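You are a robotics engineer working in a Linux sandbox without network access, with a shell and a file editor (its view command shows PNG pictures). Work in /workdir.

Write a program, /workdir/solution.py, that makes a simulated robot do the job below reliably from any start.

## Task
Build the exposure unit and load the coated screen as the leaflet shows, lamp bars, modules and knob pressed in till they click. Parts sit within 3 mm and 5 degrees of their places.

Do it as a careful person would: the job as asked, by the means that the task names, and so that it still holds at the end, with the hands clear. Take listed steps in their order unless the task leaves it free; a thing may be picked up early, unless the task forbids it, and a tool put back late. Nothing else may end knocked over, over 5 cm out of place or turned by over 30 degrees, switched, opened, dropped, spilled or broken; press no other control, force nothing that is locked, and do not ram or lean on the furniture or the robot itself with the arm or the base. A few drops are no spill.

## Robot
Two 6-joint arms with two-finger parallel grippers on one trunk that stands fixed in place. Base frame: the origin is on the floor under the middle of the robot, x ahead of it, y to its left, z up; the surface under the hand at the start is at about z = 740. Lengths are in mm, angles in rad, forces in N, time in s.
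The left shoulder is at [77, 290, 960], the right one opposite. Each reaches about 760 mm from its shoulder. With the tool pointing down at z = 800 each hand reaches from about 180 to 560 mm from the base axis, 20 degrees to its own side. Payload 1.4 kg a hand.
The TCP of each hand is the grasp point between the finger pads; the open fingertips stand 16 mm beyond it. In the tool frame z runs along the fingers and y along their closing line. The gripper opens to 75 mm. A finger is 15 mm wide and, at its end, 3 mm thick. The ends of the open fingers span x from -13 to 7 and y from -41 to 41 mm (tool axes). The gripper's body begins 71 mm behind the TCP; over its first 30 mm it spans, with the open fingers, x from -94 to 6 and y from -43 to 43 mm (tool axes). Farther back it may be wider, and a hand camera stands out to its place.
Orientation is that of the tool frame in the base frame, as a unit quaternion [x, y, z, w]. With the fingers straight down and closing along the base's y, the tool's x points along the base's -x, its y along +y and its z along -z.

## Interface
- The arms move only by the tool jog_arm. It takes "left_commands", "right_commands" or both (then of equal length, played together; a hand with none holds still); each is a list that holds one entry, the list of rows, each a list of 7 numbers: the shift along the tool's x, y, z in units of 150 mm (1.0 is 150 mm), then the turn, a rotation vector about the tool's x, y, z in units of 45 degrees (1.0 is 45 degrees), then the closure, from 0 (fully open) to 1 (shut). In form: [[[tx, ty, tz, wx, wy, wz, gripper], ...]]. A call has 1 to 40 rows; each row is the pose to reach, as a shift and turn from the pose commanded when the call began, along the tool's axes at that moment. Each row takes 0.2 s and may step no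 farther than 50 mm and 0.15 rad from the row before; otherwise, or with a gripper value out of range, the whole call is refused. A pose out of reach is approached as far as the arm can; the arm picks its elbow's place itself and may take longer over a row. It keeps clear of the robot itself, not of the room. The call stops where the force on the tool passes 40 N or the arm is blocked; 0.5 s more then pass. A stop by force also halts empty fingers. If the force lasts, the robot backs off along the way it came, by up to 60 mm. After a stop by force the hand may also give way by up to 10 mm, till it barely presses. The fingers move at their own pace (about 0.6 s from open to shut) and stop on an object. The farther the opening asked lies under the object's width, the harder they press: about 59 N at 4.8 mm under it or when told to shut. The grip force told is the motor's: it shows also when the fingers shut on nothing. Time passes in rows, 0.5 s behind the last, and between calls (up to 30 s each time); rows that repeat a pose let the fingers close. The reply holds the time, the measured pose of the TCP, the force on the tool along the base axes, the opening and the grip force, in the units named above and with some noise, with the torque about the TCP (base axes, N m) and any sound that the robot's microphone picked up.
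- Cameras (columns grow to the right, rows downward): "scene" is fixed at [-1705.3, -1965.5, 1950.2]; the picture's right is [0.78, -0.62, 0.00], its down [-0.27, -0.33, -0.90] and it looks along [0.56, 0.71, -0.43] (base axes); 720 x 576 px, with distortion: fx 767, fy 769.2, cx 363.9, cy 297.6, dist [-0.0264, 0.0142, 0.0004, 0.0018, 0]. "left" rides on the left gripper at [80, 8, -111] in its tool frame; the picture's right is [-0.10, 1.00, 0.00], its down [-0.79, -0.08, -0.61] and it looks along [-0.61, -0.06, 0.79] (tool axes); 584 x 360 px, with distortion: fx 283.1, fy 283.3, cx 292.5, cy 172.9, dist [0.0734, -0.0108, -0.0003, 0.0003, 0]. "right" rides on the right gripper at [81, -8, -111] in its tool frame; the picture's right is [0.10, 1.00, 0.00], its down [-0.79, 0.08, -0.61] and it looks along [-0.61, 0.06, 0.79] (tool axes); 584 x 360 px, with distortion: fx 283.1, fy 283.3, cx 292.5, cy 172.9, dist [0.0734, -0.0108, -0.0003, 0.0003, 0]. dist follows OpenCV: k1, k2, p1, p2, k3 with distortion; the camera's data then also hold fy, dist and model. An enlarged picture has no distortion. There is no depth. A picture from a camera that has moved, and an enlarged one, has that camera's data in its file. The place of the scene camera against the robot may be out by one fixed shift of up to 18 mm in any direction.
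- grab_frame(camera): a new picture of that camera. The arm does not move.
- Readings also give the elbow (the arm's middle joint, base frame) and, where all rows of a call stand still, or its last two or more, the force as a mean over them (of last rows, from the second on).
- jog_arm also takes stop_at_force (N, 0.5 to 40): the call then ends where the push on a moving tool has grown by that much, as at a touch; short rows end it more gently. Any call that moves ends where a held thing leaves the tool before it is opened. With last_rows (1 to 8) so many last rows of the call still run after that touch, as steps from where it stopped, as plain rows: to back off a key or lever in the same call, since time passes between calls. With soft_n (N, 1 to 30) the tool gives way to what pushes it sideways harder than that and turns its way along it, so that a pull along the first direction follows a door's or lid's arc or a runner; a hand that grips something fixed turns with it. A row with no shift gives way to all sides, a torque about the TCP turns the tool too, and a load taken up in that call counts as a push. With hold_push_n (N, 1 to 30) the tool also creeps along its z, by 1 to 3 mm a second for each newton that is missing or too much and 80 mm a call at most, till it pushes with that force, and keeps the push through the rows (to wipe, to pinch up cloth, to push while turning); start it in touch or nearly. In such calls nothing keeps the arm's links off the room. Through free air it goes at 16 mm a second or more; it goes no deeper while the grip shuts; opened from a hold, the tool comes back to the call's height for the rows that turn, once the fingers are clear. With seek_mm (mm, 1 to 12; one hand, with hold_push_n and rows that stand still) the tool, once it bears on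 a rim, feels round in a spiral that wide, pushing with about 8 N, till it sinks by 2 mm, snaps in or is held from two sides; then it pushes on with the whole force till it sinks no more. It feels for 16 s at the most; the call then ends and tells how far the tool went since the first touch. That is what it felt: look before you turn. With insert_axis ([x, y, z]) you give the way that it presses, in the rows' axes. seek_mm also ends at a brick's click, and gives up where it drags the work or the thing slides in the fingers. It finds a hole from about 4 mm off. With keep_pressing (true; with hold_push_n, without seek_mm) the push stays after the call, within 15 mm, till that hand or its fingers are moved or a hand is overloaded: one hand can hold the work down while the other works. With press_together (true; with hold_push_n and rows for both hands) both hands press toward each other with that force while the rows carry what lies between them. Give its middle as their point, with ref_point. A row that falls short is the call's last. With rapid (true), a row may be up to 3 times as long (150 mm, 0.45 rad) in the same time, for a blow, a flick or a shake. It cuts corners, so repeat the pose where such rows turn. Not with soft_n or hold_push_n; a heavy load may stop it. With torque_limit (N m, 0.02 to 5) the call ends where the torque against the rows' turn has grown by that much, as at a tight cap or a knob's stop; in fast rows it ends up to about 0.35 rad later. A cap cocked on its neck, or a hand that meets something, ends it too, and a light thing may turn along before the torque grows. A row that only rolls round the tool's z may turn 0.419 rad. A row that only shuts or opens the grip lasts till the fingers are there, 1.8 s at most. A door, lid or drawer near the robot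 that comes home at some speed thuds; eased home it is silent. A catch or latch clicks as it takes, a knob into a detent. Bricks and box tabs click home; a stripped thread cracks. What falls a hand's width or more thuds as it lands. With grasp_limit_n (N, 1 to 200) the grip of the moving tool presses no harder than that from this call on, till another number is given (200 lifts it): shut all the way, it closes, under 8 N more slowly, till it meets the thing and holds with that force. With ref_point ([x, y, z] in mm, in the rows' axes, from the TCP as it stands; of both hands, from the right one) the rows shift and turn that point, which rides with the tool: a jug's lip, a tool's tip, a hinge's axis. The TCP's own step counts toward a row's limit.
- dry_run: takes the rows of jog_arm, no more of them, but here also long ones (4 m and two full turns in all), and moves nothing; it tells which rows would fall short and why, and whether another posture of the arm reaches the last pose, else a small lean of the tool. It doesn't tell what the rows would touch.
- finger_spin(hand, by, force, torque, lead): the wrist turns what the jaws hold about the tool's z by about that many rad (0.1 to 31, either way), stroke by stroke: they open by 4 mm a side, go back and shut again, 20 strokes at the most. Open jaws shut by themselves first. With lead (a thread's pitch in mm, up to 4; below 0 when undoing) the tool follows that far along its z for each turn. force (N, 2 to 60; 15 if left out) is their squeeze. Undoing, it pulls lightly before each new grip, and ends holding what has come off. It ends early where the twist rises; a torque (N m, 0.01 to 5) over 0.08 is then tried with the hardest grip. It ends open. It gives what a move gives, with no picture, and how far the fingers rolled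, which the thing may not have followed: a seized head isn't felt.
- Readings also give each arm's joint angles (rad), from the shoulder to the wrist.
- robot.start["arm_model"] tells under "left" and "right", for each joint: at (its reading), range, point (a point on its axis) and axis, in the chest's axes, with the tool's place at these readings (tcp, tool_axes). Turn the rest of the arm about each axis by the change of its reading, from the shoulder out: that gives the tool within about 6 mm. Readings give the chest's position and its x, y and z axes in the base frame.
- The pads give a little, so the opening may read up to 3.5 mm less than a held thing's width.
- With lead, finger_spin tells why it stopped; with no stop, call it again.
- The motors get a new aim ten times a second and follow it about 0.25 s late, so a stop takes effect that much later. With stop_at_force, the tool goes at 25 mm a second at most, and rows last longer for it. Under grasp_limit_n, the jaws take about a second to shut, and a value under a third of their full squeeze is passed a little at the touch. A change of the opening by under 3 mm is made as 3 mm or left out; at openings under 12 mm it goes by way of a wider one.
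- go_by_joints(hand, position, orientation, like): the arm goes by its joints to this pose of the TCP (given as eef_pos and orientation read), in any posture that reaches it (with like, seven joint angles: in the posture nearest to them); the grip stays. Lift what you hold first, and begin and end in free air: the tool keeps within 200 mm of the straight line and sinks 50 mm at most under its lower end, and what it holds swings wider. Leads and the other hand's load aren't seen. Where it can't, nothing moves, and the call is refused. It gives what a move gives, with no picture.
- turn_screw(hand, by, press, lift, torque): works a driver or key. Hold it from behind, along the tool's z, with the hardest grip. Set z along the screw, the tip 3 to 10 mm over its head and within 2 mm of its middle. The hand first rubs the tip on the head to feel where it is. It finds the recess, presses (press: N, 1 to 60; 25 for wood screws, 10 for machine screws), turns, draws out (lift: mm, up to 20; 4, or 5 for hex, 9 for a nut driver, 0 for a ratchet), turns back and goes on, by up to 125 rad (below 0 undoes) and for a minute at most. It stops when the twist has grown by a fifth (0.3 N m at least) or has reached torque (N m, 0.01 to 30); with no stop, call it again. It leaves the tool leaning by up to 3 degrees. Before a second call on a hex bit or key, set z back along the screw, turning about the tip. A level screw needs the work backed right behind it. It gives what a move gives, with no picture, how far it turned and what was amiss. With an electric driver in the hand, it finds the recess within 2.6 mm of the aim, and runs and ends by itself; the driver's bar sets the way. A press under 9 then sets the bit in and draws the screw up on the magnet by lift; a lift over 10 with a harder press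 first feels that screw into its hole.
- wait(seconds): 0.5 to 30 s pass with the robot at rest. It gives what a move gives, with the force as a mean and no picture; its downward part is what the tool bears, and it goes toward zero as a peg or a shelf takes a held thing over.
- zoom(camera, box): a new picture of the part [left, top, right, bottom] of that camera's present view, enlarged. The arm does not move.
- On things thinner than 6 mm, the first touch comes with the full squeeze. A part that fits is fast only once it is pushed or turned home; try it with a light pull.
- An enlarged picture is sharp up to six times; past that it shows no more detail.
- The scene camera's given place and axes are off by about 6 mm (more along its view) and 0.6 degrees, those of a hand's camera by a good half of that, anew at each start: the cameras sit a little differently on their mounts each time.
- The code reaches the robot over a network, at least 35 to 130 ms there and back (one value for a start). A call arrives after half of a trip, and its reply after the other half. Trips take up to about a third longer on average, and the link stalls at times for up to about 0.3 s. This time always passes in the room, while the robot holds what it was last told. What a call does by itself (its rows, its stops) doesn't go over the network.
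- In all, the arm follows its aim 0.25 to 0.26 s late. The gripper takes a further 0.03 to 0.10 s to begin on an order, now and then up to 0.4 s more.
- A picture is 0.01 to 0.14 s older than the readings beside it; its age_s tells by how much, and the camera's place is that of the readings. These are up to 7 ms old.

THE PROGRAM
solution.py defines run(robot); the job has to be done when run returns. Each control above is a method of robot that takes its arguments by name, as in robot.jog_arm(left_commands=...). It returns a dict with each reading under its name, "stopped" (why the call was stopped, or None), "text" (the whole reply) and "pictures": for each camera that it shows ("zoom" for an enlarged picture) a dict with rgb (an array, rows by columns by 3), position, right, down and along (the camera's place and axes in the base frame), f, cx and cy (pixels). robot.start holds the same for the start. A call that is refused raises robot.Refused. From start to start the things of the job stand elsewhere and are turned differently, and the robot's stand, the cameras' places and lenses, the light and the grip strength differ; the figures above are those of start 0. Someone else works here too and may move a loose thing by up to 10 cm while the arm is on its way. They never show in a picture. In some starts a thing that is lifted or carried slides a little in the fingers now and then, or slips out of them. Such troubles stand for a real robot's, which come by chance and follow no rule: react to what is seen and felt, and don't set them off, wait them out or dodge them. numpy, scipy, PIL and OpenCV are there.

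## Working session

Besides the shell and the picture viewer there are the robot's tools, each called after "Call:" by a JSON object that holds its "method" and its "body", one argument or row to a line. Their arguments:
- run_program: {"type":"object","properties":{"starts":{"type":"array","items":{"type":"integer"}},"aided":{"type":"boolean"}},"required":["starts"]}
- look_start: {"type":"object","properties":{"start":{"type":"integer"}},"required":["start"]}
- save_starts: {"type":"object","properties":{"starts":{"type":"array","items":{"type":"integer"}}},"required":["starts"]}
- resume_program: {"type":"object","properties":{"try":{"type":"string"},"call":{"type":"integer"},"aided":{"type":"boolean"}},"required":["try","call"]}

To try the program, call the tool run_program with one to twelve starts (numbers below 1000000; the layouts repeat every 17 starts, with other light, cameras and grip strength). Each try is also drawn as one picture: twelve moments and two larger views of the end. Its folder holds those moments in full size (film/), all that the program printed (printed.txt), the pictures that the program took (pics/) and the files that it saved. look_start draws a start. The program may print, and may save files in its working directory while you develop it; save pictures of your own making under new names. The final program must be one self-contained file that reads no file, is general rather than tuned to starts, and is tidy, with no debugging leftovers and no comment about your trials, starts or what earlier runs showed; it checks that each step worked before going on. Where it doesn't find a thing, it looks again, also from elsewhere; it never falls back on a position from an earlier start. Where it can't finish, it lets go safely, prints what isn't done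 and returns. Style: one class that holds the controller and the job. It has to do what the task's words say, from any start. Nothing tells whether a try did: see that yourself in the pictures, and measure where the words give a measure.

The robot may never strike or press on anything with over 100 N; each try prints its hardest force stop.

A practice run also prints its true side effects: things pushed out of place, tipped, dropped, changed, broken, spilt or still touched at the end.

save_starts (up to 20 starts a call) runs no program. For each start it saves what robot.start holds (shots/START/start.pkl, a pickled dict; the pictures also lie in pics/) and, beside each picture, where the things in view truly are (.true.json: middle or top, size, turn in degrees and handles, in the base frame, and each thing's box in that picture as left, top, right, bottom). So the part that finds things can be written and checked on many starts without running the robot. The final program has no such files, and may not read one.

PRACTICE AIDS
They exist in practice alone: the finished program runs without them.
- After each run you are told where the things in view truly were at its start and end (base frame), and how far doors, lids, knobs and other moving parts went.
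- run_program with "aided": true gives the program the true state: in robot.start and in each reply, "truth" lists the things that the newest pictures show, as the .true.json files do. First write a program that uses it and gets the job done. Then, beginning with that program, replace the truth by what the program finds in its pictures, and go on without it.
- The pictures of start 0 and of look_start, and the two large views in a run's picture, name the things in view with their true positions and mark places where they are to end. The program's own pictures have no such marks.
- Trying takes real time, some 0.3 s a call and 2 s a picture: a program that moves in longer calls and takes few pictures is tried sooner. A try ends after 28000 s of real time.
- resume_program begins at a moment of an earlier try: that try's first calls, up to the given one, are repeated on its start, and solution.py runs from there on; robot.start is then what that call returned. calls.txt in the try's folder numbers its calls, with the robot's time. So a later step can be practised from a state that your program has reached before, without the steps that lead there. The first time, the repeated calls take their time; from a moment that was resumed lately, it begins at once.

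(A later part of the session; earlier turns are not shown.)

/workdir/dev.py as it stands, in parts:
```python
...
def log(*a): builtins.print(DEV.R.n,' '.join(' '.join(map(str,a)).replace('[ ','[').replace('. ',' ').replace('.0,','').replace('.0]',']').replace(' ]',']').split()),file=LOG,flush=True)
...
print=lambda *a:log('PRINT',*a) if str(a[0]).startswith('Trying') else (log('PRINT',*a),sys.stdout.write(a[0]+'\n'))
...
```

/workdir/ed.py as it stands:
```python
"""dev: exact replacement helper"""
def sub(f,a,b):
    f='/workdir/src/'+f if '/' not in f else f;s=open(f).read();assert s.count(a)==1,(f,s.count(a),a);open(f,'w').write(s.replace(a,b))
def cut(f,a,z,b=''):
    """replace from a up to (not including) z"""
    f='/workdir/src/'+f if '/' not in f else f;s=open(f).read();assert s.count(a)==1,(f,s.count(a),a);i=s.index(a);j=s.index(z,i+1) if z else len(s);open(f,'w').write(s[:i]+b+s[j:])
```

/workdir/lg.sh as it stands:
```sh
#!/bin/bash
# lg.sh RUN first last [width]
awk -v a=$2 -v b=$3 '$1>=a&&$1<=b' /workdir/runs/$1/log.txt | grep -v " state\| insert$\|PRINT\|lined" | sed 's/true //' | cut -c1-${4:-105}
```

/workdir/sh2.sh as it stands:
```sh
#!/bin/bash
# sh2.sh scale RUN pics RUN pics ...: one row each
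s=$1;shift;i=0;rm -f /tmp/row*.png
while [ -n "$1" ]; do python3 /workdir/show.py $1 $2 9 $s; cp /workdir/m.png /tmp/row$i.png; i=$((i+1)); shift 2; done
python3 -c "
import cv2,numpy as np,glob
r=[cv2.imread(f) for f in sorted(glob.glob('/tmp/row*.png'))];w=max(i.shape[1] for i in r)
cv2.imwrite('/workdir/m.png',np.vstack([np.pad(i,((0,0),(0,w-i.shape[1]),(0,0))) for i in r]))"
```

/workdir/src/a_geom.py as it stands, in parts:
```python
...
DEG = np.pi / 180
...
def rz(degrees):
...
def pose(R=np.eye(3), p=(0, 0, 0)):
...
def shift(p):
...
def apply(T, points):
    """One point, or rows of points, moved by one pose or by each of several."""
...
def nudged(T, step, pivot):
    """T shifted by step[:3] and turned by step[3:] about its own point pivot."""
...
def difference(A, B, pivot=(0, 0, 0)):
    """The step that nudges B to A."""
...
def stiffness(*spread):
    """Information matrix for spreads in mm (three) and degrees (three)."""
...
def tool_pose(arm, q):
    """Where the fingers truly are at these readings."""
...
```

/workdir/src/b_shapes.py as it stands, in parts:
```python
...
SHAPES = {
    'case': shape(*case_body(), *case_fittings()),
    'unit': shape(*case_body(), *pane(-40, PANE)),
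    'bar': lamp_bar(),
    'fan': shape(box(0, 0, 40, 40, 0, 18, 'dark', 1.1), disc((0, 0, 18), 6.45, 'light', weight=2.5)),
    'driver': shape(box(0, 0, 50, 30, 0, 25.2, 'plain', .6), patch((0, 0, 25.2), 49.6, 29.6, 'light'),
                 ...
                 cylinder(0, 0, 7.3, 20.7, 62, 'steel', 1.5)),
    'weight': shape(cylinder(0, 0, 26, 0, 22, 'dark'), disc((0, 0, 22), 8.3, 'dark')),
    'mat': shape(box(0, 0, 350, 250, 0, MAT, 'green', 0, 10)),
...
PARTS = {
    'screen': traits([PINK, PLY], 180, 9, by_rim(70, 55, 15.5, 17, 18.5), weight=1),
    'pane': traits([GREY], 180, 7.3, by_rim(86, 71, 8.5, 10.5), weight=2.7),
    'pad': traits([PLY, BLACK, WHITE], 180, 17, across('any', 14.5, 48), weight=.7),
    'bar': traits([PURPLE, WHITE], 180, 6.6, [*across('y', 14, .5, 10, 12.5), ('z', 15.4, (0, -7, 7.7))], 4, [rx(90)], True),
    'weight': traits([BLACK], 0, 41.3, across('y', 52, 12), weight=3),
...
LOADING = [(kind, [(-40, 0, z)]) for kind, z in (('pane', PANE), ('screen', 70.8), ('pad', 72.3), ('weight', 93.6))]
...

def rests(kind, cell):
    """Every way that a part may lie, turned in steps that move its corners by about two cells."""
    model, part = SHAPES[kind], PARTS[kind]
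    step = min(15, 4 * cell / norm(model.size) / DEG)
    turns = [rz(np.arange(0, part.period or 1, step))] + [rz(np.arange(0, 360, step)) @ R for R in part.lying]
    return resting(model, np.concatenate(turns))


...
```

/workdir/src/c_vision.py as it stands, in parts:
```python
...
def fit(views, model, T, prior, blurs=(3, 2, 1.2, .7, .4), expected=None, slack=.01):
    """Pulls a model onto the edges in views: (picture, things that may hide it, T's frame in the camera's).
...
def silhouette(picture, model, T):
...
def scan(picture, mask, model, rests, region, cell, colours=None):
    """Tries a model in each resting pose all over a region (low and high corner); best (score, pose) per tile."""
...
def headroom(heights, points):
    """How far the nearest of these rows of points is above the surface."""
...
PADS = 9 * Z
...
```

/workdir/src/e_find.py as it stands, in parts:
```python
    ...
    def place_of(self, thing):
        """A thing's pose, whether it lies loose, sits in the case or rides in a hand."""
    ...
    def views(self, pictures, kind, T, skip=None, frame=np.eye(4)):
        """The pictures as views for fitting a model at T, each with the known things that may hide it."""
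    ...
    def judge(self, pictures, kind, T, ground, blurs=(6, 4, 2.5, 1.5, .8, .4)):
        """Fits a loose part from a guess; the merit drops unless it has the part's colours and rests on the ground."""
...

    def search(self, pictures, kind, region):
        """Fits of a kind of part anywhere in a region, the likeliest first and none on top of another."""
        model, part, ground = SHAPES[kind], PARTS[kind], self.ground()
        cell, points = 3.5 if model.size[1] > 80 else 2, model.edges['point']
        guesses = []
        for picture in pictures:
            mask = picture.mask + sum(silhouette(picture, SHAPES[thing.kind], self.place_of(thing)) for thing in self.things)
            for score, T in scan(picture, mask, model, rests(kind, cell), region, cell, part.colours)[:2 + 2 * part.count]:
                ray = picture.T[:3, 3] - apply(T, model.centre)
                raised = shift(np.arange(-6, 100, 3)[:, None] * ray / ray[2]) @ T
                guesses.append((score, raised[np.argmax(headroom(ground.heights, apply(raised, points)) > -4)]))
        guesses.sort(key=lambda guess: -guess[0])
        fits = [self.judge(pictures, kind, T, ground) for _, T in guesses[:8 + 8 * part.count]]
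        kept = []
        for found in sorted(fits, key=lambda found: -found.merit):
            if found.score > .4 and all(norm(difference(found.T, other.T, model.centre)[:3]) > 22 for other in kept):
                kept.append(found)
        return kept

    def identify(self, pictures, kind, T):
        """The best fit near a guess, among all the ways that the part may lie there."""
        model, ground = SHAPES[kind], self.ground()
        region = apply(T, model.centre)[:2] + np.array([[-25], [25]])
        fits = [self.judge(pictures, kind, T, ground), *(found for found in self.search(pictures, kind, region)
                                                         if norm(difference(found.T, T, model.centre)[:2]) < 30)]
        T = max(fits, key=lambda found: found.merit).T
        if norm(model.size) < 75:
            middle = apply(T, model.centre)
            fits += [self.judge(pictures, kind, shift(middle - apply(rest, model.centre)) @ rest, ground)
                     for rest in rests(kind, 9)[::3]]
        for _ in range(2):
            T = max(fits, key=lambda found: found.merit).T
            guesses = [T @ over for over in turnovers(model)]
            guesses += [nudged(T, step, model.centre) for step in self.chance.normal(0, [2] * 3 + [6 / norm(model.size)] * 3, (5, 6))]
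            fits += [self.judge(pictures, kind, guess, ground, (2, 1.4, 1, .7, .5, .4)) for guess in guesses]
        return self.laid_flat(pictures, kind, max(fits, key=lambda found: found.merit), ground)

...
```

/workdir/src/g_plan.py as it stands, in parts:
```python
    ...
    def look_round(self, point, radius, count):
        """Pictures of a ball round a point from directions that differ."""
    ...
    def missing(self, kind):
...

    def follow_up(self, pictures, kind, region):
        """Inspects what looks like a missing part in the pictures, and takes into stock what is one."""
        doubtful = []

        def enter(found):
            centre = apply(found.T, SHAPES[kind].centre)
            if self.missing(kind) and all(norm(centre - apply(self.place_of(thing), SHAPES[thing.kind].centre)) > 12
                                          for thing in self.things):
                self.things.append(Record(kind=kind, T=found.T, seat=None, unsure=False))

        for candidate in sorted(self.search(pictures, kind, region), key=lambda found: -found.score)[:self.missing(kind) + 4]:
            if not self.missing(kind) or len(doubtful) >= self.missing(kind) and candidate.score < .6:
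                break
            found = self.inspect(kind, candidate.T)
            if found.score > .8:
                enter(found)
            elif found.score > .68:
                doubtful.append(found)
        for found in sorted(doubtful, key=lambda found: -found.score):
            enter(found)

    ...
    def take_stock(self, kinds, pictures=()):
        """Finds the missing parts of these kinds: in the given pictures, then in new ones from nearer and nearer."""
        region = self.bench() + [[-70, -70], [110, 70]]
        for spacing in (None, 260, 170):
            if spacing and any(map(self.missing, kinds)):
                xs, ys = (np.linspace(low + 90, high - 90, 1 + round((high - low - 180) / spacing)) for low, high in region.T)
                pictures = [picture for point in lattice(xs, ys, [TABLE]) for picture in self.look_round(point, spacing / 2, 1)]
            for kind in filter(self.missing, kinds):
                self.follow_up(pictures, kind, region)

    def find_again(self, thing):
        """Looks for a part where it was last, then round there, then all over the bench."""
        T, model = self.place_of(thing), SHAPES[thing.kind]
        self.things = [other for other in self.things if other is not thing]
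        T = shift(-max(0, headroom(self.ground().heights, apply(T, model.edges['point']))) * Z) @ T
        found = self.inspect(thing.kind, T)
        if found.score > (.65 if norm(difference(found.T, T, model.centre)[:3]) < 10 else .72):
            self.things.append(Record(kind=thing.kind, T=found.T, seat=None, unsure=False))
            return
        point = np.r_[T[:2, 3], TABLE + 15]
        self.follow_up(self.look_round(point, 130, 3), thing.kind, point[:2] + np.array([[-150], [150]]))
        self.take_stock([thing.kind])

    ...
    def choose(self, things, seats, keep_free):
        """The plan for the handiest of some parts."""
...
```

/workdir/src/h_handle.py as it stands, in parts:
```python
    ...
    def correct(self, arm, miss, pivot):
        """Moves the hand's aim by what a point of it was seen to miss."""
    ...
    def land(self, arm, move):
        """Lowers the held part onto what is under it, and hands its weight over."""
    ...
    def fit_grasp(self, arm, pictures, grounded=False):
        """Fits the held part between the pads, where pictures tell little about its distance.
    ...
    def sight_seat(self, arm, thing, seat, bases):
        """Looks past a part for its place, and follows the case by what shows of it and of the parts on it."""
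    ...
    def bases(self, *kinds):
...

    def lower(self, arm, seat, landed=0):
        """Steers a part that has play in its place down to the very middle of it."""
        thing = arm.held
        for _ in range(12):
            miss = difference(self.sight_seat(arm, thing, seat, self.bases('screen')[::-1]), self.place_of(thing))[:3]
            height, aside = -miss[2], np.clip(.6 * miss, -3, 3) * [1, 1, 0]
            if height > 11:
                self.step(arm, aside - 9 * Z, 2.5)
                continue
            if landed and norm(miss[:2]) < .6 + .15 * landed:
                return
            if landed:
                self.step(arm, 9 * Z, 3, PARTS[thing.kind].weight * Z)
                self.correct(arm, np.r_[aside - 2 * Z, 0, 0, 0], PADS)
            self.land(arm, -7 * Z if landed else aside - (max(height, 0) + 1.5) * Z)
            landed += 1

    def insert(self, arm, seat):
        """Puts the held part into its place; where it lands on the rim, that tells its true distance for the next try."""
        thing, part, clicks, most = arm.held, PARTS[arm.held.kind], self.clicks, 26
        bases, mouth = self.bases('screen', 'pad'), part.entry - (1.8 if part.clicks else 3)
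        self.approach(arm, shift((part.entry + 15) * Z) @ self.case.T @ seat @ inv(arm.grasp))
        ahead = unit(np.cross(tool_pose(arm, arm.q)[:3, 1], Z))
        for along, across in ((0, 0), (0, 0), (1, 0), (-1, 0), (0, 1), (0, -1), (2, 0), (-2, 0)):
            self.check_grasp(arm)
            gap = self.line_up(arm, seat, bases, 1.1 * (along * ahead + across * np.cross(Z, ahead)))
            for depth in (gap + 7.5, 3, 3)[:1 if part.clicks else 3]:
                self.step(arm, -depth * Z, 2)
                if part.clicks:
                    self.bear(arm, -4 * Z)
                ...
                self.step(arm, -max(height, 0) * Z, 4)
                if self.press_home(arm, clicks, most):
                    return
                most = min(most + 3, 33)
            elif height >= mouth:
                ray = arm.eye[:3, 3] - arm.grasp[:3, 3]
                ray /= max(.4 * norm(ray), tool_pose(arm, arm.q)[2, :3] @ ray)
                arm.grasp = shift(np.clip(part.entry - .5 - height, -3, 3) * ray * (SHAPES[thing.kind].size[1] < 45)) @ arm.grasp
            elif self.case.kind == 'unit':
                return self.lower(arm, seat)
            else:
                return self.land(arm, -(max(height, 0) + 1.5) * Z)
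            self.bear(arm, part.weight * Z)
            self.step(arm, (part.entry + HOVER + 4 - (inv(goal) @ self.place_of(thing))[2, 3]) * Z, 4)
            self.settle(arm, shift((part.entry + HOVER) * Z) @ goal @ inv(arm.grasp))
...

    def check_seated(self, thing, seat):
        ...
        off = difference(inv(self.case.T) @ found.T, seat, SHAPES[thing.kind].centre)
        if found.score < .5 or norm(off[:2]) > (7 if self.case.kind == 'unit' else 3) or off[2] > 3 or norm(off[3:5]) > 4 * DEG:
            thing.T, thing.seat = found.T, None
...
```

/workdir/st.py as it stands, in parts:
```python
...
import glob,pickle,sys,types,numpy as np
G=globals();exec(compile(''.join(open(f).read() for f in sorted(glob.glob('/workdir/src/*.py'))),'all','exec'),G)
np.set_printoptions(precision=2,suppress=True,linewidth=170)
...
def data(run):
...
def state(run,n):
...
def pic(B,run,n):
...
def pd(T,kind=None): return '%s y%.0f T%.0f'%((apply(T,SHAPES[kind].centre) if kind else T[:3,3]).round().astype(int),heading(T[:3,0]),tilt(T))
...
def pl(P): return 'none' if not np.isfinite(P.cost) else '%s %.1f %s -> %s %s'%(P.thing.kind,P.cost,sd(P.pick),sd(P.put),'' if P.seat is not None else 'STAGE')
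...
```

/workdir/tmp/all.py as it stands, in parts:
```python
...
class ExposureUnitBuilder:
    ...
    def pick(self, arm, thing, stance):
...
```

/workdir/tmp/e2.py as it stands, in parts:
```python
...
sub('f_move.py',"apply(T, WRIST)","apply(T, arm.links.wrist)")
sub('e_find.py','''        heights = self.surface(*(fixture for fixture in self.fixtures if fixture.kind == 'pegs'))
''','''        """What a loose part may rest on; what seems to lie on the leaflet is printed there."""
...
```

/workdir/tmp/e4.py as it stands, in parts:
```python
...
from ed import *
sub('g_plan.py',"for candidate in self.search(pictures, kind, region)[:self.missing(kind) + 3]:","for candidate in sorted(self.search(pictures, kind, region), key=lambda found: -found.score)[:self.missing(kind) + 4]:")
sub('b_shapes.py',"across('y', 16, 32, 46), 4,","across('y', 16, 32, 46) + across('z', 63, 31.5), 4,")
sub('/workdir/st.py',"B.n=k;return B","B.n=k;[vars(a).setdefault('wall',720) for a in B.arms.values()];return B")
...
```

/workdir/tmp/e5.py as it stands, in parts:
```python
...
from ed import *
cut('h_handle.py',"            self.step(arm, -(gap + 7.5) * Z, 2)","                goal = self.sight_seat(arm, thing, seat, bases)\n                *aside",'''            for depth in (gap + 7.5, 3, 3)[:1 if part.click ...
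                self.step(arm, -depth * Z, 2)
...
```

```bash
cd /workdir; ./lg.sh 025_start32 836 905 140 | grep -v "correct\|picked" | head -34; echo; ./lg.sh 025_start22 1227 1272 140 | grep -v "correct\|picked"; echo;  ./lg.sh 025_start28 784 830 140 | grep -v "correct\|picked"
```

```text
836 find_again
842 inspect weight 0.93 [388.6 -301 760.2] y10.0 T0.0 [400 -300 760] y31 T0
842 plan weight 0.9 r@[388 -299 770] tilt14 ask0 m16 -> r@[451 5 854] tilt14 ask0 m8
845 refit weight 1.00 n87 [0.2 -0.4 -0.2 0.1 0.2 0]
849 grasp1 0.97 n64 [0.8 0 0.2 0 -0.1 0]
855 refit pad 0.93 n83 [3.1 -0 0.9 0 -0 -0.1]
855 see 0.93 [-2.4 0.4 55.3 -0.1 -0.2 -0.1] [464 5 899] y66 T0
857 refit unit 0.99 n139 [-3.3 0 0.9 -0.1 0.1 0.1]
857 refit pad 0.92 n84 [3.2 0 1.6 0 -0.1 -0.2]
857 see 0.92 [-0.3 2.6 47.6 0.2 -0.2 0.2] [466 7 892] y66 T0
859 refit unit 0.99 n135 [-3.2 -0.3 1.5 -0.1 0.1 -0]
859 refit pad 0.91 n85 [3.1 -0.1 2.2 0 -0.1 -0.1]
859 see 0.91 [-0.4 -0.1 44.1 0.1 -0 0.1] [466 5 888] y66 T0
861 refit pad 0.99 n85 [3.1 -0.4 6.5 0.1 0.2 -0.1]
861 see 0.99 [0.1 0.7 34.8 0 -0.7 0.2] [466 5 885] y66 T1
862 see 1.00 [3.2 0.7 41.1 0.3 -0.7 0.2] [466 5 885] y66 T1
864 see 1.00 [3.6 0.9 41.5 -0.2 -2.1 0.5] [467 5 885] y66 T2
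866 see 1.00 [4.1 0.8 41.5 0.3 -3.1 0.5] [467 5 885] y66 T3
868 see 0.99 [5.4 1.2 42 0.2 -4.1 0.5] [467 5 885] y66 T4
870 refit unit 1.00 n101 [-0.4 -0.6 -3 0 0.3 0.1]
870 see 1.00 [6.3 1.3 42.5 0.1 -5.6 0.4] [468 5 885] y66 T6
872 refit unit 0.90 n100 [-0.5 -0.5 -3.3 0 0.2 0.2]
872 see 0.90 [6.9 1.1 42.6 0.2 -7.1 0.2] [468 6 886] y66 T7
874 refit unit 0.77 n86 [-1.2 -0.6 -4.2 -0.3 0.2 0]
874 see 0.77 [7.9 1 42.4 0.5 -8.5 0.1] [469 6 886] y66 T9
876 refit unit 0.99 n66 [-2.3 -0.7 -4.8 -0.3 0.2 0.5]
876 see 0.99 [8.4 1.2 42.5 0.7 -9.7 -0.2] [469 6 886] y66 T10
878 refit unit 0.97 n32 [-5.3 -1 -3.2 -0.5 0.1 -0.5]
878 see 0.97 [13 1.6 40.4 1.1 -11 0.8] [470 7 886] y67 T11
880 refit screen 0.66 n148 [4.8 1 -3.9 0 0.5 0.5]
880 refit unit 0.74 n103 [-3.7 -4.8 -0.4 -0.3 0.8 0.8]
880 see 0.74 [13 5.5 34.8 0.8 -13.1 -0.6] [473 6 885] y71 T8
882 refit screen 0.69 n126 [-1.2 -2.9 7 0 -0.5 -0]
882 see 0.73 [14.1 8.5 34.1 0.1 -15.2 -0.7] [473 6 885] y72 T9

1227 inspect pad 0.96 [401.1 -61.5 780.8] y59.6 T0.1 [408 -65 780] y-121 T0
1227 plan pad 0.8 l@[402 -60 807] tilt7 ask0 m16 -> l@[494 259 869] tilt7 ask0 m8
1231 refit pad 0.84 n147 [0.1 -0.1 1.6 0 -0 0]
1235 grasp1 0.91 n107 [0.6 -0.2 0 0.1 0.3 0.3]
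1241 see 1.00 [-1.5 0.3 31.4 0 -0.1 0.3] [504 252 874] y-89 T0
1243 see 1.00 [0.9 -0.1 23.5 -0.2 -0.3 0.2] [506 252 866] y-89 T0
1245 see 1.00 [0.7 -0.1 21 -0.2 0.2 0.1] [506 252 864] y-89 T0
1247 see 1.00 [0.7 1.2 9.6 -0.3 0 0.3] [506 253 852] y-89 T0
1248 see 0.98 [0.9 0.9 10.1 -0.4 0 0.1] [506 253 852] y-89 T0
1251 see 0.98 [1.2 0.8 0.5 -0.3 -0.1 0.1] [506 253 843] y-89 T0
1256 see 1.00 [-0.7 -0.4 0.4 -0.3 -0 -0] [505 252 843] y-89 T0
1262 refit pad 0.76 n286 [-1.1 -0.4 3.9 -0.2 1.3 0.2]
1262 SETBACK in check_seated the pad does not sit in its place
1264 case [496.2 215.1 740] y-88.5 T0.0 [506 211 759] y-89 T0
1264 find_again
1270 inspect pad 0.93 [493.3 255.7 844.7] y-88.4 T0.2 [504 252 843] y-89 T0
1270 plan pad 0.9 l@[493 253 870] tilt15 ask0 m16 -> l@[495 253 869] tilt14 ask0 m8

784 inspect pad 0.97 [364.7 69 772.2] y105.1 T0.0 [368 73 771] y-75 T0
784 plan pad 2.1 l@[365 67 798] tilt15 ask0 m16 -> l@[539 146 869] tilt14 ask0 m8
788 refit pad 0.99 n117 [0.2 2.5 0.4 -0.3 0.1 0]
792 grasp1 0.98 n72 [0.1 -0 0 0.1 -0.1 0]
796 >> ['stopped in row 4 (left hand): the held thing left the tool; the commanded pose is now the measured one']
796 SETBACK in travel the left arm was stopped (stopped in row 4 (left hand): the held thing left the tool; the commanded pose is now the me
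797 bear 0 [473 117.5 889.7] y-116.4 T5.2 [429 117 820] y70 T61 F 0.2
802 case [541.5 102.1 740] y-86.7 T0.0 [542 105 759] y-86 T0
802 find_again
808 inspect pad 0.26 [464.9 118.6 876] y-112.9 T16.4 [429 117 820] y70 T61
821 inspect pad 0.45 [501.6 -7.4 825] y-176.9 T17.5 [429 117 820] y70 T61
827 inspect pad 0.45 [479.6 -1.6 851.2] y90.8 T7.2 [429 117 820] y70 T61
```

```bash
cd /workdir; cat > tmp/e6.py <<'E'
import sys;sys.path.insert(0,'/workdir')
from ed import *
cut('h_handle.py',"    def lower(self","    def insert(",'''    def lower(self, arm, seat, landed=0):
        """Steers a part that has play in its place down to the very middle of it; tells whether it got down."""
        thing, limit = arm.held, np.inf
        for _ in range(12):
            miss = difference(self.sight_seat(arm, thing, seat, self.bases('screen')[::-1]), self.place_of(thing))[:3]
            height, aside = -miss[2], np.clip(.6 * miss, -3, 3) * [1, 1, 0]
            if height > limit:
                return False
            if height > 11:
                self.step(arm, aside - 9 * Z, 2.5)
                limit = height - 2
                continue
            if landed and norm(miss[:2]) < .6 + .15 * landed:
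                break
            if landed:
                self.step(arm, 9 * Z, 3, PARTS[thing.kind].weight * Z)
                self.correct(arm, np.r_[aside - 2 * Z, 0, 0, 0], PADS)
            self.land(arm, -7 * Z if landed else aside - (max(height, 0) + 1.5) * Z)
            landed, limit = landed + 1, 7
        return True

''')
sub('h_handle.py','''            elif self.case.kind == 'unit':
                return self.lower(arm, seat)
            else:
                return self.land(arm, -(max(height, 0) + 1.5) * Z)
''','''            elif self.case.kind != 'unit':
                return self.land(arm, -(max(height, 0) + 1.5) * Z)
            elif self.lower(arm, middle):
                return
''')
sub('h_handle.py','''        bases, mouth = self.bases('screen', 'pad'), part.entry - (1.8 if part.clicks else 3)
''','''        bases, mouth, middle = self.bases('screen'), part.entry - (1.8 if part.clicks else 3), seat
        for pad in self.bases('pad')[1:]:
            seat = shift((pad.seat - seat)[:3, 3] * [1, 1, 0]) @ seat
''')
sub('h_handle.py',"or off[2] > 3 or norm(off[3:5]) > 4 * DEG:","or off[2] > proud or norm(off[3:5]) > 4 * DEG:")
sub('h_handle.py',"        if found.score < .5 or norm(off[:2]) > (7 if self.case.kind == 'unit' else 3) or","""        aside, proud = 7 if self.case.kind == 'unit' else 3, 6 if thing.kind in ('pad', 'weight') else 3
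        if found.score < .5 or norm(off[:2]) > aside or""")
sub('b_shapes.py','''def rests(kind, cell):
    """Every way that a part may lie, turned in steps that move its corners by about two cells."""
    model, part = SHAPES[kind], PARTS[kind]
    step = min(15, 4 * cell / norm(model.size) / DEG)
    turns = [rz(np.arange(0, part.period or 1, step))] + [rz(np.arange(0, 360, step)) @ R for R in part.lying]
''','''def rests(kind, cell, tumbled=False):
    """Every way that a part may lie, or lean after a fall, turned in steps that move its corners by about two cells."""
    model, part = SHAPES[kind], PARTS[kind]
    step = min(15, (4 + 3 * tumbled) * cell / norm(model.size) / DEG)
    tilts = [tip(angle) for tip in (rx, ry) for angle in range(18, 181, 18)] if tumbled else part.lying
    turns = [rz(np.arange(0, part.period or 1, step))] + [rz(np.arange(0, 360, step)) @ R for R in tilts]
''')
sub('e_find.py',"def search(self, pictures, kind, region):","def search(self, pictures, kind, region, tumbled=False):")
sub('e_find.py',"            for score, T in scan(picture, mask, model, rests(kind, cell), region, cell, part.colours)","            for score, T in scan(picture, mask, model, ways, region, cell, part.colours)")
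sub('e_find.py',"        guesses = []\n        for picture in pictures:\n            mask","        guesses, ways = [], rests(kind, cell, tumbled)\n        for picture in pictures:\n            mask")
sub('g_plan.py',"def follow_up(self, pictures, kind, region):","def follow_up(self, pictures, kind, region, tumbled=False):")
sub('g_plan.py',"        for candidate in sorted(self.search(pictures, kind, region), key=lambda found: -found.score)[:self.missing(kind) + 4]:","        candidates = sorted(self.search(pictures, kind, region, tumbled), key=lambda found: -found.score)\n        for candidate in candidates[:self.missing(kind) + 4]:")
sub('g_plan.py','''        self.follow_up(self.look_round(point, 130, 3), thing.kind, point[:2] + np.array([[-150], [150]]))
''','''        pictures = self.look_round(point, 130, 3)
        for tumbled in (False, True):
            if self.missing(thing.kind):
                self.follow_up(pictures, thing.kind, point[:2] + np.array([[-145], [145]]), tumbled)
''')
E
python3 tmp/e6.py; cat > t14.py <<'E'
from st import *
import time,lib
r='025_start28';B=state(r,784);B.things=[t for t in B.things if t.kind!='pad'];ns=[n for n in sorted(data(r)['pics']) if 808<n<816][:3];print(ns)
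ps=[pic(B,r,n) for n in ns];t0=time.time();fs=B.search(ps,'pad',np.array([470,117])+np.array([[-145],[145]]),True);print(time.time()-t0)
for f in fs:print(pd(f.T,'pad'),'%.2f %d'%(f.score,f.merit))
cv2.imwrite('m.png',cv2.resize(np.hstack([p.rgb[...,::-1] for p in ps]),None,fx=.7,fy=.7))
E
python3 t14.py
```

```text
[810, 812, 814]
7.069807529449463
[506  15 868] y-155 T109 0.50 20
[490   0 819] y-1 T125 0.50 9
[428 110 842] y-116 T28 0.40 -12
```

View /workdir/m.png

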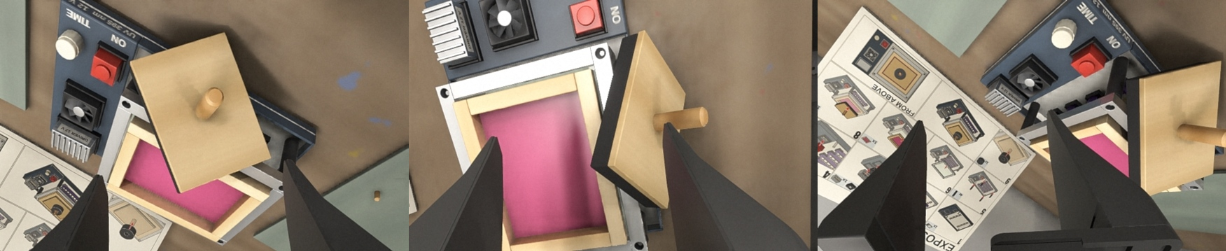

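```bash
cd /workdir; cat > t14.py <<'E'
from st import *
import time
def rummage(self,pictures,kind,point):
    model,ground,fits=SHAPES[kind],self.ground(),[]
    for scatter in (0,1,.8,.6,.4,.2):
        if scatter:
            best=sorted(fits,key=lambda f:-f.merit)[:5]
            guesses=[nudged(f.T,self.chance.normal(0,scatter*np.repeat([norm(model.size)/10,.4],3)),model.centre) for f in best*10]
        else:
            R=Rotation.random(200,self.chance).as_matrix()
            guesses=pose(R,self.chance.normal(point,35,(200,3))-R@model.centre)
        for T in guesses:
            T=shift(-headroom(ground.heights,apply(T,model.edges['point']))*Z)@T
            fits.append(self.judge(pictures,kind,T,ground,(12,9,6,4,2,1)))
    return max(fits,key=lambda f:f.merit)
r='025_start28';B=state(r,784);B.things=[t for t in B.things if t.kind!='pad'];ps=[pic(B,r,n) for n in (810,812,814)]
for i in range(5):
    t0=time.time();f=rummage(B,ps,'pad',np.array([470,117,0]));print(pd(f.T,'pad'),'%.2f %d'%(f.score,f.merit),'%.0fs'%(time.time()-t0),flush=True)
E
timeout 550 python3 t14.py
```

```text
[485  35 878] y90 T89 0.69 83 23s
[481  48 881] y131 T54 0.65 74 25s
[426 113 820] y69 T60 0.92 254 28s
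[520  16 856] y0 T50 0.69 76 26s
[488  21 861] y-169 T62 0.66 68 26s
```

```bash
cd /workdir; python3 - <<'E'
s=open('t14.py').read()
s=s.replace("for i in range(5):","for p in ps:p.mask=p.mask+cv2.dilate(sum(silhouette(p,SHAPES[t.kind],B.place_of(t)) for t in B.things+B.fixtures[:1]),np.ones((9,9)))\nfor i in range(6):")
open('t14.py','w').write(s)
E
timeout 550 python3 t14.py
```

```text
[474  97 894] y30 T75 0.81 31 12s
[427 114 820] y-111 T60 0.97 148 18s
[427 114 820] y69 T60 0.96 152 18s
[513  45 872] y-175 T81 0.72 27 14s
[427 114 820] y69 T60 0.97 148 17s
[427 114 820] y-111 T60 0.97 148 17s
```

```bash
cd /workdir; cat > tmp/e7.py <<'E'
import sys;sys.path.insert(0,'/workdir')
from ed import *
import shutil
for f in ('b_shapes.py','e_find.py','g_plan.py'):shutil.copy('/workdir/old/v025/'+f,'/workdir/src/'+f)
sub('e_find.py',"    def identify(self",'''    def rummage(self, pictures, kind, point):
        """Fits a part that may lean in any way near a point, from random guesses that are bred and sifted."""
        model, ground, fits = SHAPES[kind], self.ground(), []
        known = [thing for thing in self.things + self.fixtures if thing.kind != 'mat']
        pictures = [Record(**{**vars(picture), 'mask': cv2.dilate(self.masked(picture, known), np.ones((9, 9)))})
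                    for picture in pictures]
        turns = Rotation.random(200, self.chance).as_matrix()
        guesses = pose(turns, self.chance.normal(point, 35, (200, 3)) - turns @ model.centre)
        for scatter in np.outer(np.linspace(1, 0, 6), np.repeat([norm(model.size) / 10, .4], 3)):
            fits += [self.judge(pictures, kind, shift(-headroom(ground.heights, apply(T, model.edges['point'])) * Z) @ T,
                                ground, (12, 9, 6, 4, 2, 1)) for T in guesses]
            fits = sorted(fits, key=lambda found: -found.merit)[:5]
            guesses = [nudged(found.T, self.chance.normal(0, scatter), model.centre) for found in fits * 10]
        return fits[0]

    def identify(self''')
sub('e_find.py',"    def search(self",'''    def masked(self, picture, things):
        return picture.mask + sum(silhouette(picture, SHAPES[thing.kind], self.place_of(thing)) for thing in things)

    def search(self''')
sub('e_find.py',"mask = picture.mask + sum(silhouette(picture, SHAPES[thing.kind], self.place_of(thing)) for thing in self.things)","mask = self.masked(picture, self.things)")
sub('g_plan.py','''    def follow_up(self, pictures, kind, region):
        """Inspects what looks like a missing part in the pictures, and takes into stock what is one."""''','''    def follow_up(self, kind, candidates):
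        """Inspects what looks like a missing part, and takes into stock what is one."""''')
sub('g_plan.py',"sorted(self.search(pictures, kind, region), key","sorted(candidates, key")
sub('g_plan.py',"self.follow_up(pictures, kind, region)","self.follow_up(kind, self.search(pictures, kind, region))")
sub('g_plan.py','''        self.follow_up(self.look_round(point, 130, 3), thing.kind, point[:2] + np.array([[-150], [150]]))
''','''        pictures = self.look_round(point, 130, 3)
        self.follow_up(thing.kind, self.search(pictures, thing.kind, point[:2] + np.array([[-150], [150]])))
        if self.missing(thing.kind):
            self.follow_up(thing.kind, [self.rummage(pictures, thing.kind, point) for _ in range(3)])
''')
E
python3 tmp/e7.py; ./mk.sh; cat > t14.py <<'E'
from st import *
r='025_start28';B=state(r,784);t=[t for t in B.things if t.kind=='pad'][0];B.things.remove(t);ps=[pic(B,r,n) for n in (810,812,814)]
f=max((B.rummage(ps,'pad',np.array([470,117,755])) for i in range(3)),key=lambda f:f.score);f=B.identify(ps,'pad',f.T);print(pd(f.T,'pad'),f.score);t.T=f.T;B.things.append(t)
print(pl(B.choose([t],[shift(LOADING[2][1][0])],())))
E
python3 t14.py; grep -n "state" runs/025_start28/log.txt | sed -n '20,26p'; grep "state" runs/025_start32/log.txt | awk '$1>780&&$1<900'; grep -h "^[0-9]* stack" runs/025_start30/log.txt | cut -c1-150; ./lg.sh 025_start25 0 430 100 | grep inspect | awk '$4<.8' | cut -c1-100
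```

```text
[426 113 820] y-111 T60 0.89398711533987
pad 3.7 l@[408 113 836] t22 ask2 m16 -> l@[536 139 867] t37 ask0 m8 
323:758 -- state
332:784 -- state
353:915 -- state
362:1004 -- state
368:1077 -- state
378:1173 -- state
385:1250 -- state
819 -- state
842 -- state
912 stack screen [-0.5 0.3 0] true [1.4 -0.8] 0.97
951 stack screen [-0.5 0.2] true [1.4 -0.8] pad [0.3 -0.4 0] true [1 -1.8] 0.85
1045 stack screen [-2.5 -2.2] true [-0.2 -2.4] pad [-6.4 -1.1] true [-1.9 -3.9] weight [-4.2 -4.4 0] true [-3.1 -4.5] 0.97
1083 stack screen [0.3 -1.5] true [2 -2.1] pad [2 1.6] true [3.9 0.4] weight [2.1 1.4 0] true [4.3 1.3] 0.92
1114 stack screen [0.6 -1.1] true [2 -2.1] pad [1.5 1.3] true [2.7 -0.2] weight [0.4 1.3 0] true [2.1 1] 0.95
110 inspect weight 0.32 [668.7 -372.6 759.6] y51.2 T28.6 [387 -366 760] y-171 T0
134 inspect driver 0.00 [708.4 -108.9 820.5] y2.2 T19.2 [401 -240 764] y-103 T0
165 inspect post 0.17 [472.7 193.7 759.1] y80.4 T98.0 [461 211 771] y88 T0
171 inspect post 0.41 [268.1 108.4 767.7] y-8.8 T54.2 [349 205 771] y64 T0
178 inspect post 0.38 [281.5 7.3 754.4] y0.2 T89.9 [349 205 771] y64 T0
186 inspect post 0.28 [527.2 146.2 759.6] y92.9 T90.2 [461 211 771] y88 T0
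192 inspect post 0.37 [526.6 191.6 760.4] y89.8 T90.0 [461 211 771] y88 T0
219 inspect post 0.12 [410.7 -104.7 792.2] y-40.5 T163.8 [349 205 771] y64 T0
226 inspect post 0.15 [522.7 58.5 760.6] y-177.4 T92.3 [461 211 771] y88 T0
232 inspect post 0.11 [257 380.1 759.7] y-132.7 T122.3 [386 268 780] y-143 T0
238 inspect post 0.20 [550.6 162.9 783.6] y92.1 T92.7 [461 211 771] y88 T0
244 inspect post 0.00 [407.1 119 754.9] y-0.1 T90.1 [349 205 771] y64 T0
295 inspect post 0.00 [671.4 11.7 825.3] y-4.3 T49.4 [461 211 771] y88 T0
302 inspect post 0.11 [510.4 -101 787.2] y22.8 T63.0 [461 211 771] y88 T0
308 inspect post 0.10 [419.6 -101.2 792.3] y70.5 T152.8 [461 211 771] y88 T0
314 inspect post 0.45 [546.6 -51.4 772.8] y-0.7 T89.2 [461 211 771] y88 T0
320 inspect post 0.47 [526.8 -50.4 796.9] y-118.9 T38.1 [461 211 771] y88 T0
```

```bash
cd /workdir; a=$(grep "plan weight" runs/025_start30/log.txt | tail -1 | cut -d' ' -f1); ./lg.sh 025_start30 $a 1114 120 | grep -v "correct\|picked"; ./lg.sh 025_start25 136 1000 100 | grep "inspect post\|move_case" | awk '$4>.55||$2=="move_case"' | head -8; python3 show.py 025_start25 161,163,165 3 0.7
```

```text
976 inspect weight 0.92 [620.4 -394.7 759.7] y-29.2 T11.8 [622 -387 756] y175 T12
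976 plan weight 6.3 r@[619 -389 768] tilt40 ask10 m16 -> r@[386 22 852] tilt45 ask0 m8
980 refit weight 0.70 n87 [-1.3 1.2 -0.1 0.9 0.2 -0]
984 grasp1 0.81 n66 [2.1 -0.1 1.6 0.1 -0.8 0.4]
990 grasp1 0.55 n67 [2 -0.1 -1.9 0 -0 0]
994 grasp3 0.53 n66 [-0.3 -0.8 1 -6.1 25.1 5.3]
997 refit unit 0.99 n117 [3.9 -3 -0.1 0 0.2 0.1]
997 see 1.00 [-7.9 11.4 58.3 22.4 11.3 -7.7] [383 33 897] y6 T2
999 see 1.00 [1.6 0.6 47.9 0.7 -0.3 -0.3] [392 26 889] y15 T23
1001 see 1.00 [0.2 1.7 47.3 0.5 0.1 -0] [391 27 888] y15 T23
1003 see 1.00 [-0.4 1.7 47 0.5 0.2 -0] [390 27 888] y15 T23
1005 see 1.00 [0.2 1.1 47.8 0.2 -0.2 -0] [391 26 888] y15 T23
1007 refit pad 0.94 n67 [0.3 -3.4 0.5 0 -0 -0.5]
1007 see 0.94 [-3.7 5.3 35.8 0.2 0.4 0.5] [388 28 877] y15 T23
1008 see 0.99 [-2.7 2.1 36 0.1 0 -0] [388 28 877] y15 T23
1010 see 1.00 [-2.8 2.2 35.9 1.1 0.3 -0.1] [389 28 876] y15 T22
1012 see 1.00 [-2.6 2.7 35.8 1.9 0.5 -0.1] [389 28 876] y15 T21
1014 see 0.94 [-2.5 3.2 35.6 3.1 1 -0.3] [389 28 876] y14 T20
1016 see 0.81 [-2.3 3.6 35.4 4 1.3 -0.2] [389 28 875] y14 T19
1018 refit unit 0.76 n131 [-1.1 1.5 -3.1 -0.3 0.2 0.2]
1018 see 0.76 [-2.2 4.1 34.6 5.5 1.7 -0.4] [390 29 875] y14 T17
1020 refit screen 1.00 n104 [1.9 -2 -3.3 0.1 -0.1 -0.2]
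1020 refit unit 0.66 n97 [-4 -0.8 -0.3 -0.3 -0 0.2]
1020 see 0.66 [1.1 6.8 30.7 6.5 2.3 -0.4] [390 29 874] y14 T16
1022 refit unit 1.00 n60 [-0.8 0 -4.1 -0.5 0.5 -0.1]
1022 see 1.00 [-1.9 5 32.8 8.2 2.3 -0.7] [391 30 873] y13 T14
1024 refit screen 1.00 n103 [0.8 -1.5 -4 0.1 -0.1 -0.2]
1024 see 0.74 [-2.4 6.2 28.2 9.2 3.2 -0.9] [391 30 872] y13 T12
1026 refit screen 1.00 n96 [0.1 -1.4 -3.3 -0.2 -0.2 -0.2]
1026 refit unit 0.96 n80 [-1.7 1.5 -3.7 -0.4 0.2 0.1]
1026 see 0.96 [2.4 0.7 2.6 7.7 2.5 -0.9] [393 27 844] y13 T0
1029 refit screen 1.00 n96 [1 -2.4 -4.6 -0.3 -0.2 -0.1]
1029 refit unit 0.63 n119 [0.7 0.3 -0.3 -0.3 -0.1 0]
1029 see 0.63 [0.3 2.2 -1.9 7.4 2.9 -1] [393 28 844] y12 T0
1034 refit screen 1.00 n97 [0.4 -0.6 -4 -0.3 -0.2 -0.1]
1034 refit unit 0.97 n62 [-1.5 1.2 -4.2 -0.4 0.3 0.1]
1034 see 0.97 [2.2 1.5 2.3 7.6 2.1 -1.3] [393 28 844] y12 T0
1045 refit unit 0.95 n151 [-3.8 3.3 2.1 0.2 0.5 -0.1]
1045 refit screen 0.98 n206 [-1.1 -3 1.2 -0.4 -0.3 -0.2]
1045 refit pad 0.75 n217 [-4.8 -1.6 10 -2.7 2.2 -4.1]
1045 refit weight 0.97 n174 [-2.2 -5.8 -0.6 1 0.8 4.6]
1045 stack screen [-2.5 -2.2] [-0.2 -2.4] pad [-6.4 -1.1] true [-1.9 -3.9] weight [-4.2 -4.4 0] true [-3.1 -4.5] 0.97
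1051 refit weight 0.97 n79 [-3.1 2.1 0.1 0.5 -0.2 -0]
1055 grasp1 0.86 n56 [-0.5 0.3 -0.6 0 0.6 -0.5]
1056 see 0.99 [-3.9 -7.8 -0.1 1.2 -0.2 4.8] [386 23 845] y10 T0
1061 see 0.99 [-0.3 -4.7 -0.1 1.1 -0.4 4.7] [390 26 845] y10 T0
1066 see 0.99 [-0 -2.5 -0.1 1.1 -0.3 4.7] [390 28 845] y10 T0
1071 see 0.99 [-0.6 -1.1 -0.1 1.2 -0.3 4.6] [390 30 845] y10 T0
1076 see 0.99 [0.4 0.2 -0 1.1 -0.5 4.8] [391 31 845] y10 T0
1083 refit unit 0.99 n149 [-0.1 -2.9 0 -0.6 0.2 -0.1]
1083 refit pad 0.91 n267 [7.1 4.8 4 1 0.3 4]
1083 stack screen [0.3 -1.5] [2 -2.1] pad [2 1.6] true [3.9 0.4] weight [2.1 1.4 0] true [4.3 1.3] 0.92
1091 grasp1 0.86 n56 [-0.5 0.2 -0.4 -0.2 0.4 -0.4]
1092 see 0.99 [1.5 0.7 0.9 1.1 -0.5 2.5] [391 31 845] y8 T0
1097 see 1.00 [2 0.1 1.2 1.1 -0.5 2.4] [391 30 845] y8 T0
1102 see 0.99 [1 -0.6 0.9 0.9 -0.6 2.3] [390 29 845] y8 T0
1107 see 0.99 [0 -0.3 0.9 1.2 -0.5 2.3] [389 30 845] y8 T0
1114 refit pad 0.87 n257 [-0.6 -0.8 3.1 0.7 -0.5 -0.4]
1114 stack screen [0.6 -1.1] [2 -2.1] pad [1.5 1.3] true [2.7 -0.2] weight [0.4 1.3 0] true [2.1 1] 0.95
153 inspect post 0.99 [351 204.3 771.5] y114.1 T0.1 [349 205 771] y64 T0
159 inspect post 0.93 [464 211.1 771.5] y65.9 T0.0 [461 211 771] y88 T0
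250 inspect post 0.95 [389 268.3 781] y65.6 T0.1 [386 268 780] y-143 T0
320 move_case [502.1 48.9 740] y-89.9 T0.0 -> [398.1 48.9 740] y-89.9 T0.0
343 inspect post 0.93 [357.4 309.7 781] y-72.5 T0.1 [354 310 780] y-5 T0
725 inspect post 0.67 [566.8 288.7 780.6] y-14.9 T0.1 [563 290 780] y106 T0
803 inspect post 0.56 [434.9 -53.4 797.8] y-149.9 T39.2 [461 211 771] y88 T0
867 inspect post 0.65 [566.3 289.9 780.6] y-16.1 T0.1 [563 290 780] y106 T0
```

View /workdir/m.png

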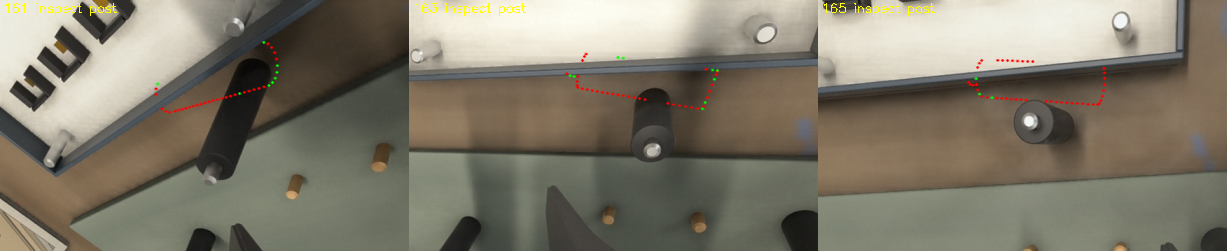

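```bash
cd /workdir; ./sh2.sh 0.7 025_start25 721,723,725 025_start30 984,990,994; cat > t14.py <<'E'
from st import *
r='025_start25';B=state(r,700);B.things=[t for t in B.things if t.seat is not None or t.kind!='post'];ps=[pic(B,r,n) for n in (721,723,725)]
f=B.judge(ps,'post',shift((566.8,288.7,749)),B.ground());print(f.score,f.colour,[a.mat_colour for a in B.arms.values()])
for p in ps:
    px=p.image[cv2.erode(silhouette(p,SHAPES['post'],f.T),None)>p.mask];v=np.log(px/p.arm.mat_colour+.06);print(np.median(px,0),np.percentile(np.c_[v.mean(1),v[:,0]-v[:,1],v[:,2]-v[:,1]],[10,50,90],axis=0).T.ravel())
E
python3 t14.py
```

```text
0.5798801610254658 0.19152082819817598 [array([116.91, 111.34,  97.93], dtype=float32), array([148.97, 145.73, 126.56], dtype=float32)]
[28.94 28.92 26.97] [-1.4  -1.14 -0.73 -0.05 -0.04 -0.02  0.    0.04  0.08]
[26.94 26.96 24.68] [-1.38 -1.2  -0.53 -0.05 -0.04 -0.02 -0.    0.04  0.05]
[39.54 39.26 36.15] [-1.01 -0.88 -0.55 -0.06 -0.04 -0.02 -0.    0.05  0.07]
```

View /workdir/m.png

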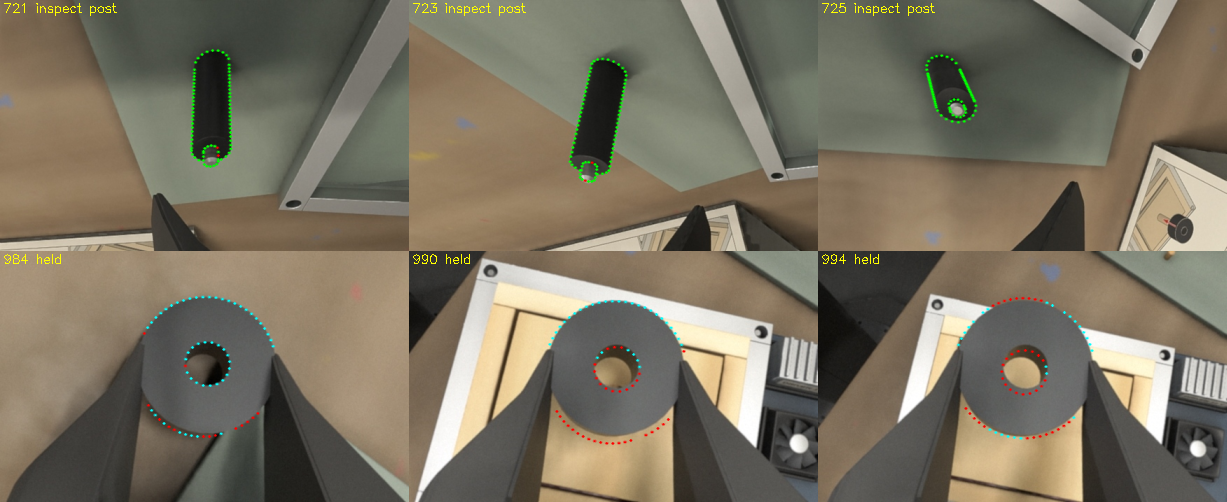

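```bash
cd /workdir; sed -i "s/disc((0, 0, 22), 8.3, 'dark')/disc((0, 0, 22), 8.3, 'plain')/" src/b_shapes.py; cat > t14.py <<'E'
from st import *
r='025_start30';B=state(r,976);t=[t for t in B.things if t.kind=='weight'][0];P=B.choose([t],[shift(LOADING[3][1][0])],());arm=P.arm;print(pl(P))
arm.held,arm.grasp=t,P.pick['grasp'];p=pic(B,r,984);arm.grasp=B.fit_grasp(arm,[p],True);ps=[pic(B,r,n) for n in (990,992,994)];g=B.fit_grasp(arm,ps);p=pic(B,r,997)
for G_ in (arm.grasp,g):
    T=tool_pose(arm,p.q)@G_;print(pd(T,'weight'),fit(B.views([p],'weight',T,t),SHAPES['weight'],T,stiffness(*[.01]*6),(.4,)).score)
def chroma(px): v=np.log(px+1);return np.c_[v[:,0]-v[:,1],v[:,2]-v[:,1]]
for r in sorted(glob.glob('runs/025_*')):
    r=r[5:];B=state(r,0);ps=[pic(B,r,n) for n in sorted(data(r)['pics'])[:12]];mats=[f for f in B.fixtures if f.kind=='mat'];o=[]
    for arm in B.arms.values():
        px=np.vstack([p.image[silhouette(p,SHAPES['mat'],m.T)>p.mask] for p in ps if p.arm is arm for m in mats]);c=chroma(px)
        g=px[c[:,0]<np.median(c[:,0])];o.append((chroma(arm.mat_colour[None])[0],np.median(c,0),np.median(chroma(g),0)))
    print(r[9:],[pd(m.T) for m in mats],*[x for y in o for x in y])
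E
python3 t14.py | sed 's/ 740//g; s/ T0//g'
```

```text
weight 6.3 r@[ 619 -389  768] t40 ask10 m16 -> r@[386  22 852] t45 ask0 m8 
[383  24 909] y21 T2 0.4706919118803943
[383  24 909] y21 T2 0.4706919118803943
17 ['[451 349] y0', '[ 452 -243 ] y-0'] [-0.02 -0.09] [-0.08 -0.09] [-0.09 -0.09] [ 0.   -0.12] [-0.01 -0.12] [-0.02 -0.12]
18 ['[436 358] y1', '[ 448 -246 ] y-0'] [ 0.06 -0.16] [ 0.01 -0.16] [ 0.   -0.16] [-0.02 -0.12] [-0.03 -0.12] [-0.04 -0.12]
20 ['[510 358] y1', '[ 508 -254 ] y1'] [ 0.06 -0.12] [ 0.01 -0.13] [-0.01 -0.13] [-0.04 -0.11] [-0.05 -0.12] [-0.06 -0.12]
21 ['[450 361] y-2', '[ 438 -252 ] y-0'] [-0.   -0.07] [-0.02 -0.07] [-0.04 -0.07] [ 0.   -0.11] [-0.01 -0.12] [-0.02 -0.12]
22 ['[490 529] y-1', '[490 -84] y-2'] [ 0.08 -0.18] [ 0.02 -0.17] [ 0.01 -0.17] [-0.06 -0.12] [-0.06 -0.11] [-0.07 -0.12]
23 ['[508 289] y-0', '[ 494 -318 ] y-4'] [ 0.   -0.13] [-0.03 -0.12] [-0.05 -0.13] [ 0.04 -0.14] [ 0.03 -0.15] [ 0.01 -0.16]
25 ['[503 362] y1', '[ 503 -271 ] y-3'] [ 0.05 -0.13] [-0.03 -0.13] [-0.03 -0.13] [ 0.02 -0.14] [ 0.01 -0.15] [ 0.   -0.15]
26 ['[495 499] y0', '[ 494 -106 ] y1'] [ 0.03 -0.15] [-0.01 -0.15] [-0.02 -0.15] [ 0.04 -0.14] [ 0.03 -0.14] [ 0.03 -0.14]
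28 ['[491 437] y-2', '[ 487 -210 ] y3'] [-0.02 -0.11] [-0.04 -0.1 ] [-0.05 -0.11] [-0.08 -0.07] [-0.09 -0.08] [-0.09 -0.08]
30 ['[447 332] y-2', '[ 439 -261 ] y-6'] [-0.08 -0.07] [-0.1  -0.07] [-0.11 -0.07] [-0.04 -0.09] [-0.04 -0.1 ] [-0.05 -0.1 ]
32 ['[439 368] y-4', '[ 440 -253 ] y2'] [ 0.01 -0.13] [-0.02 -0.13] [-0.03 -0.13] [ 0.01 -0.14] [ 0.   -0.15] [-0.01 -0.15]
33 ['[505 325] y-0', '[ 493 -292 ] y1'] [ 0.09 -0.18] [ 0.04 -0.18] [ 0.03 -0.18] [ 0.05 -0.16] [ 0.05 -0.18] [ 0.04 -0.18]
```

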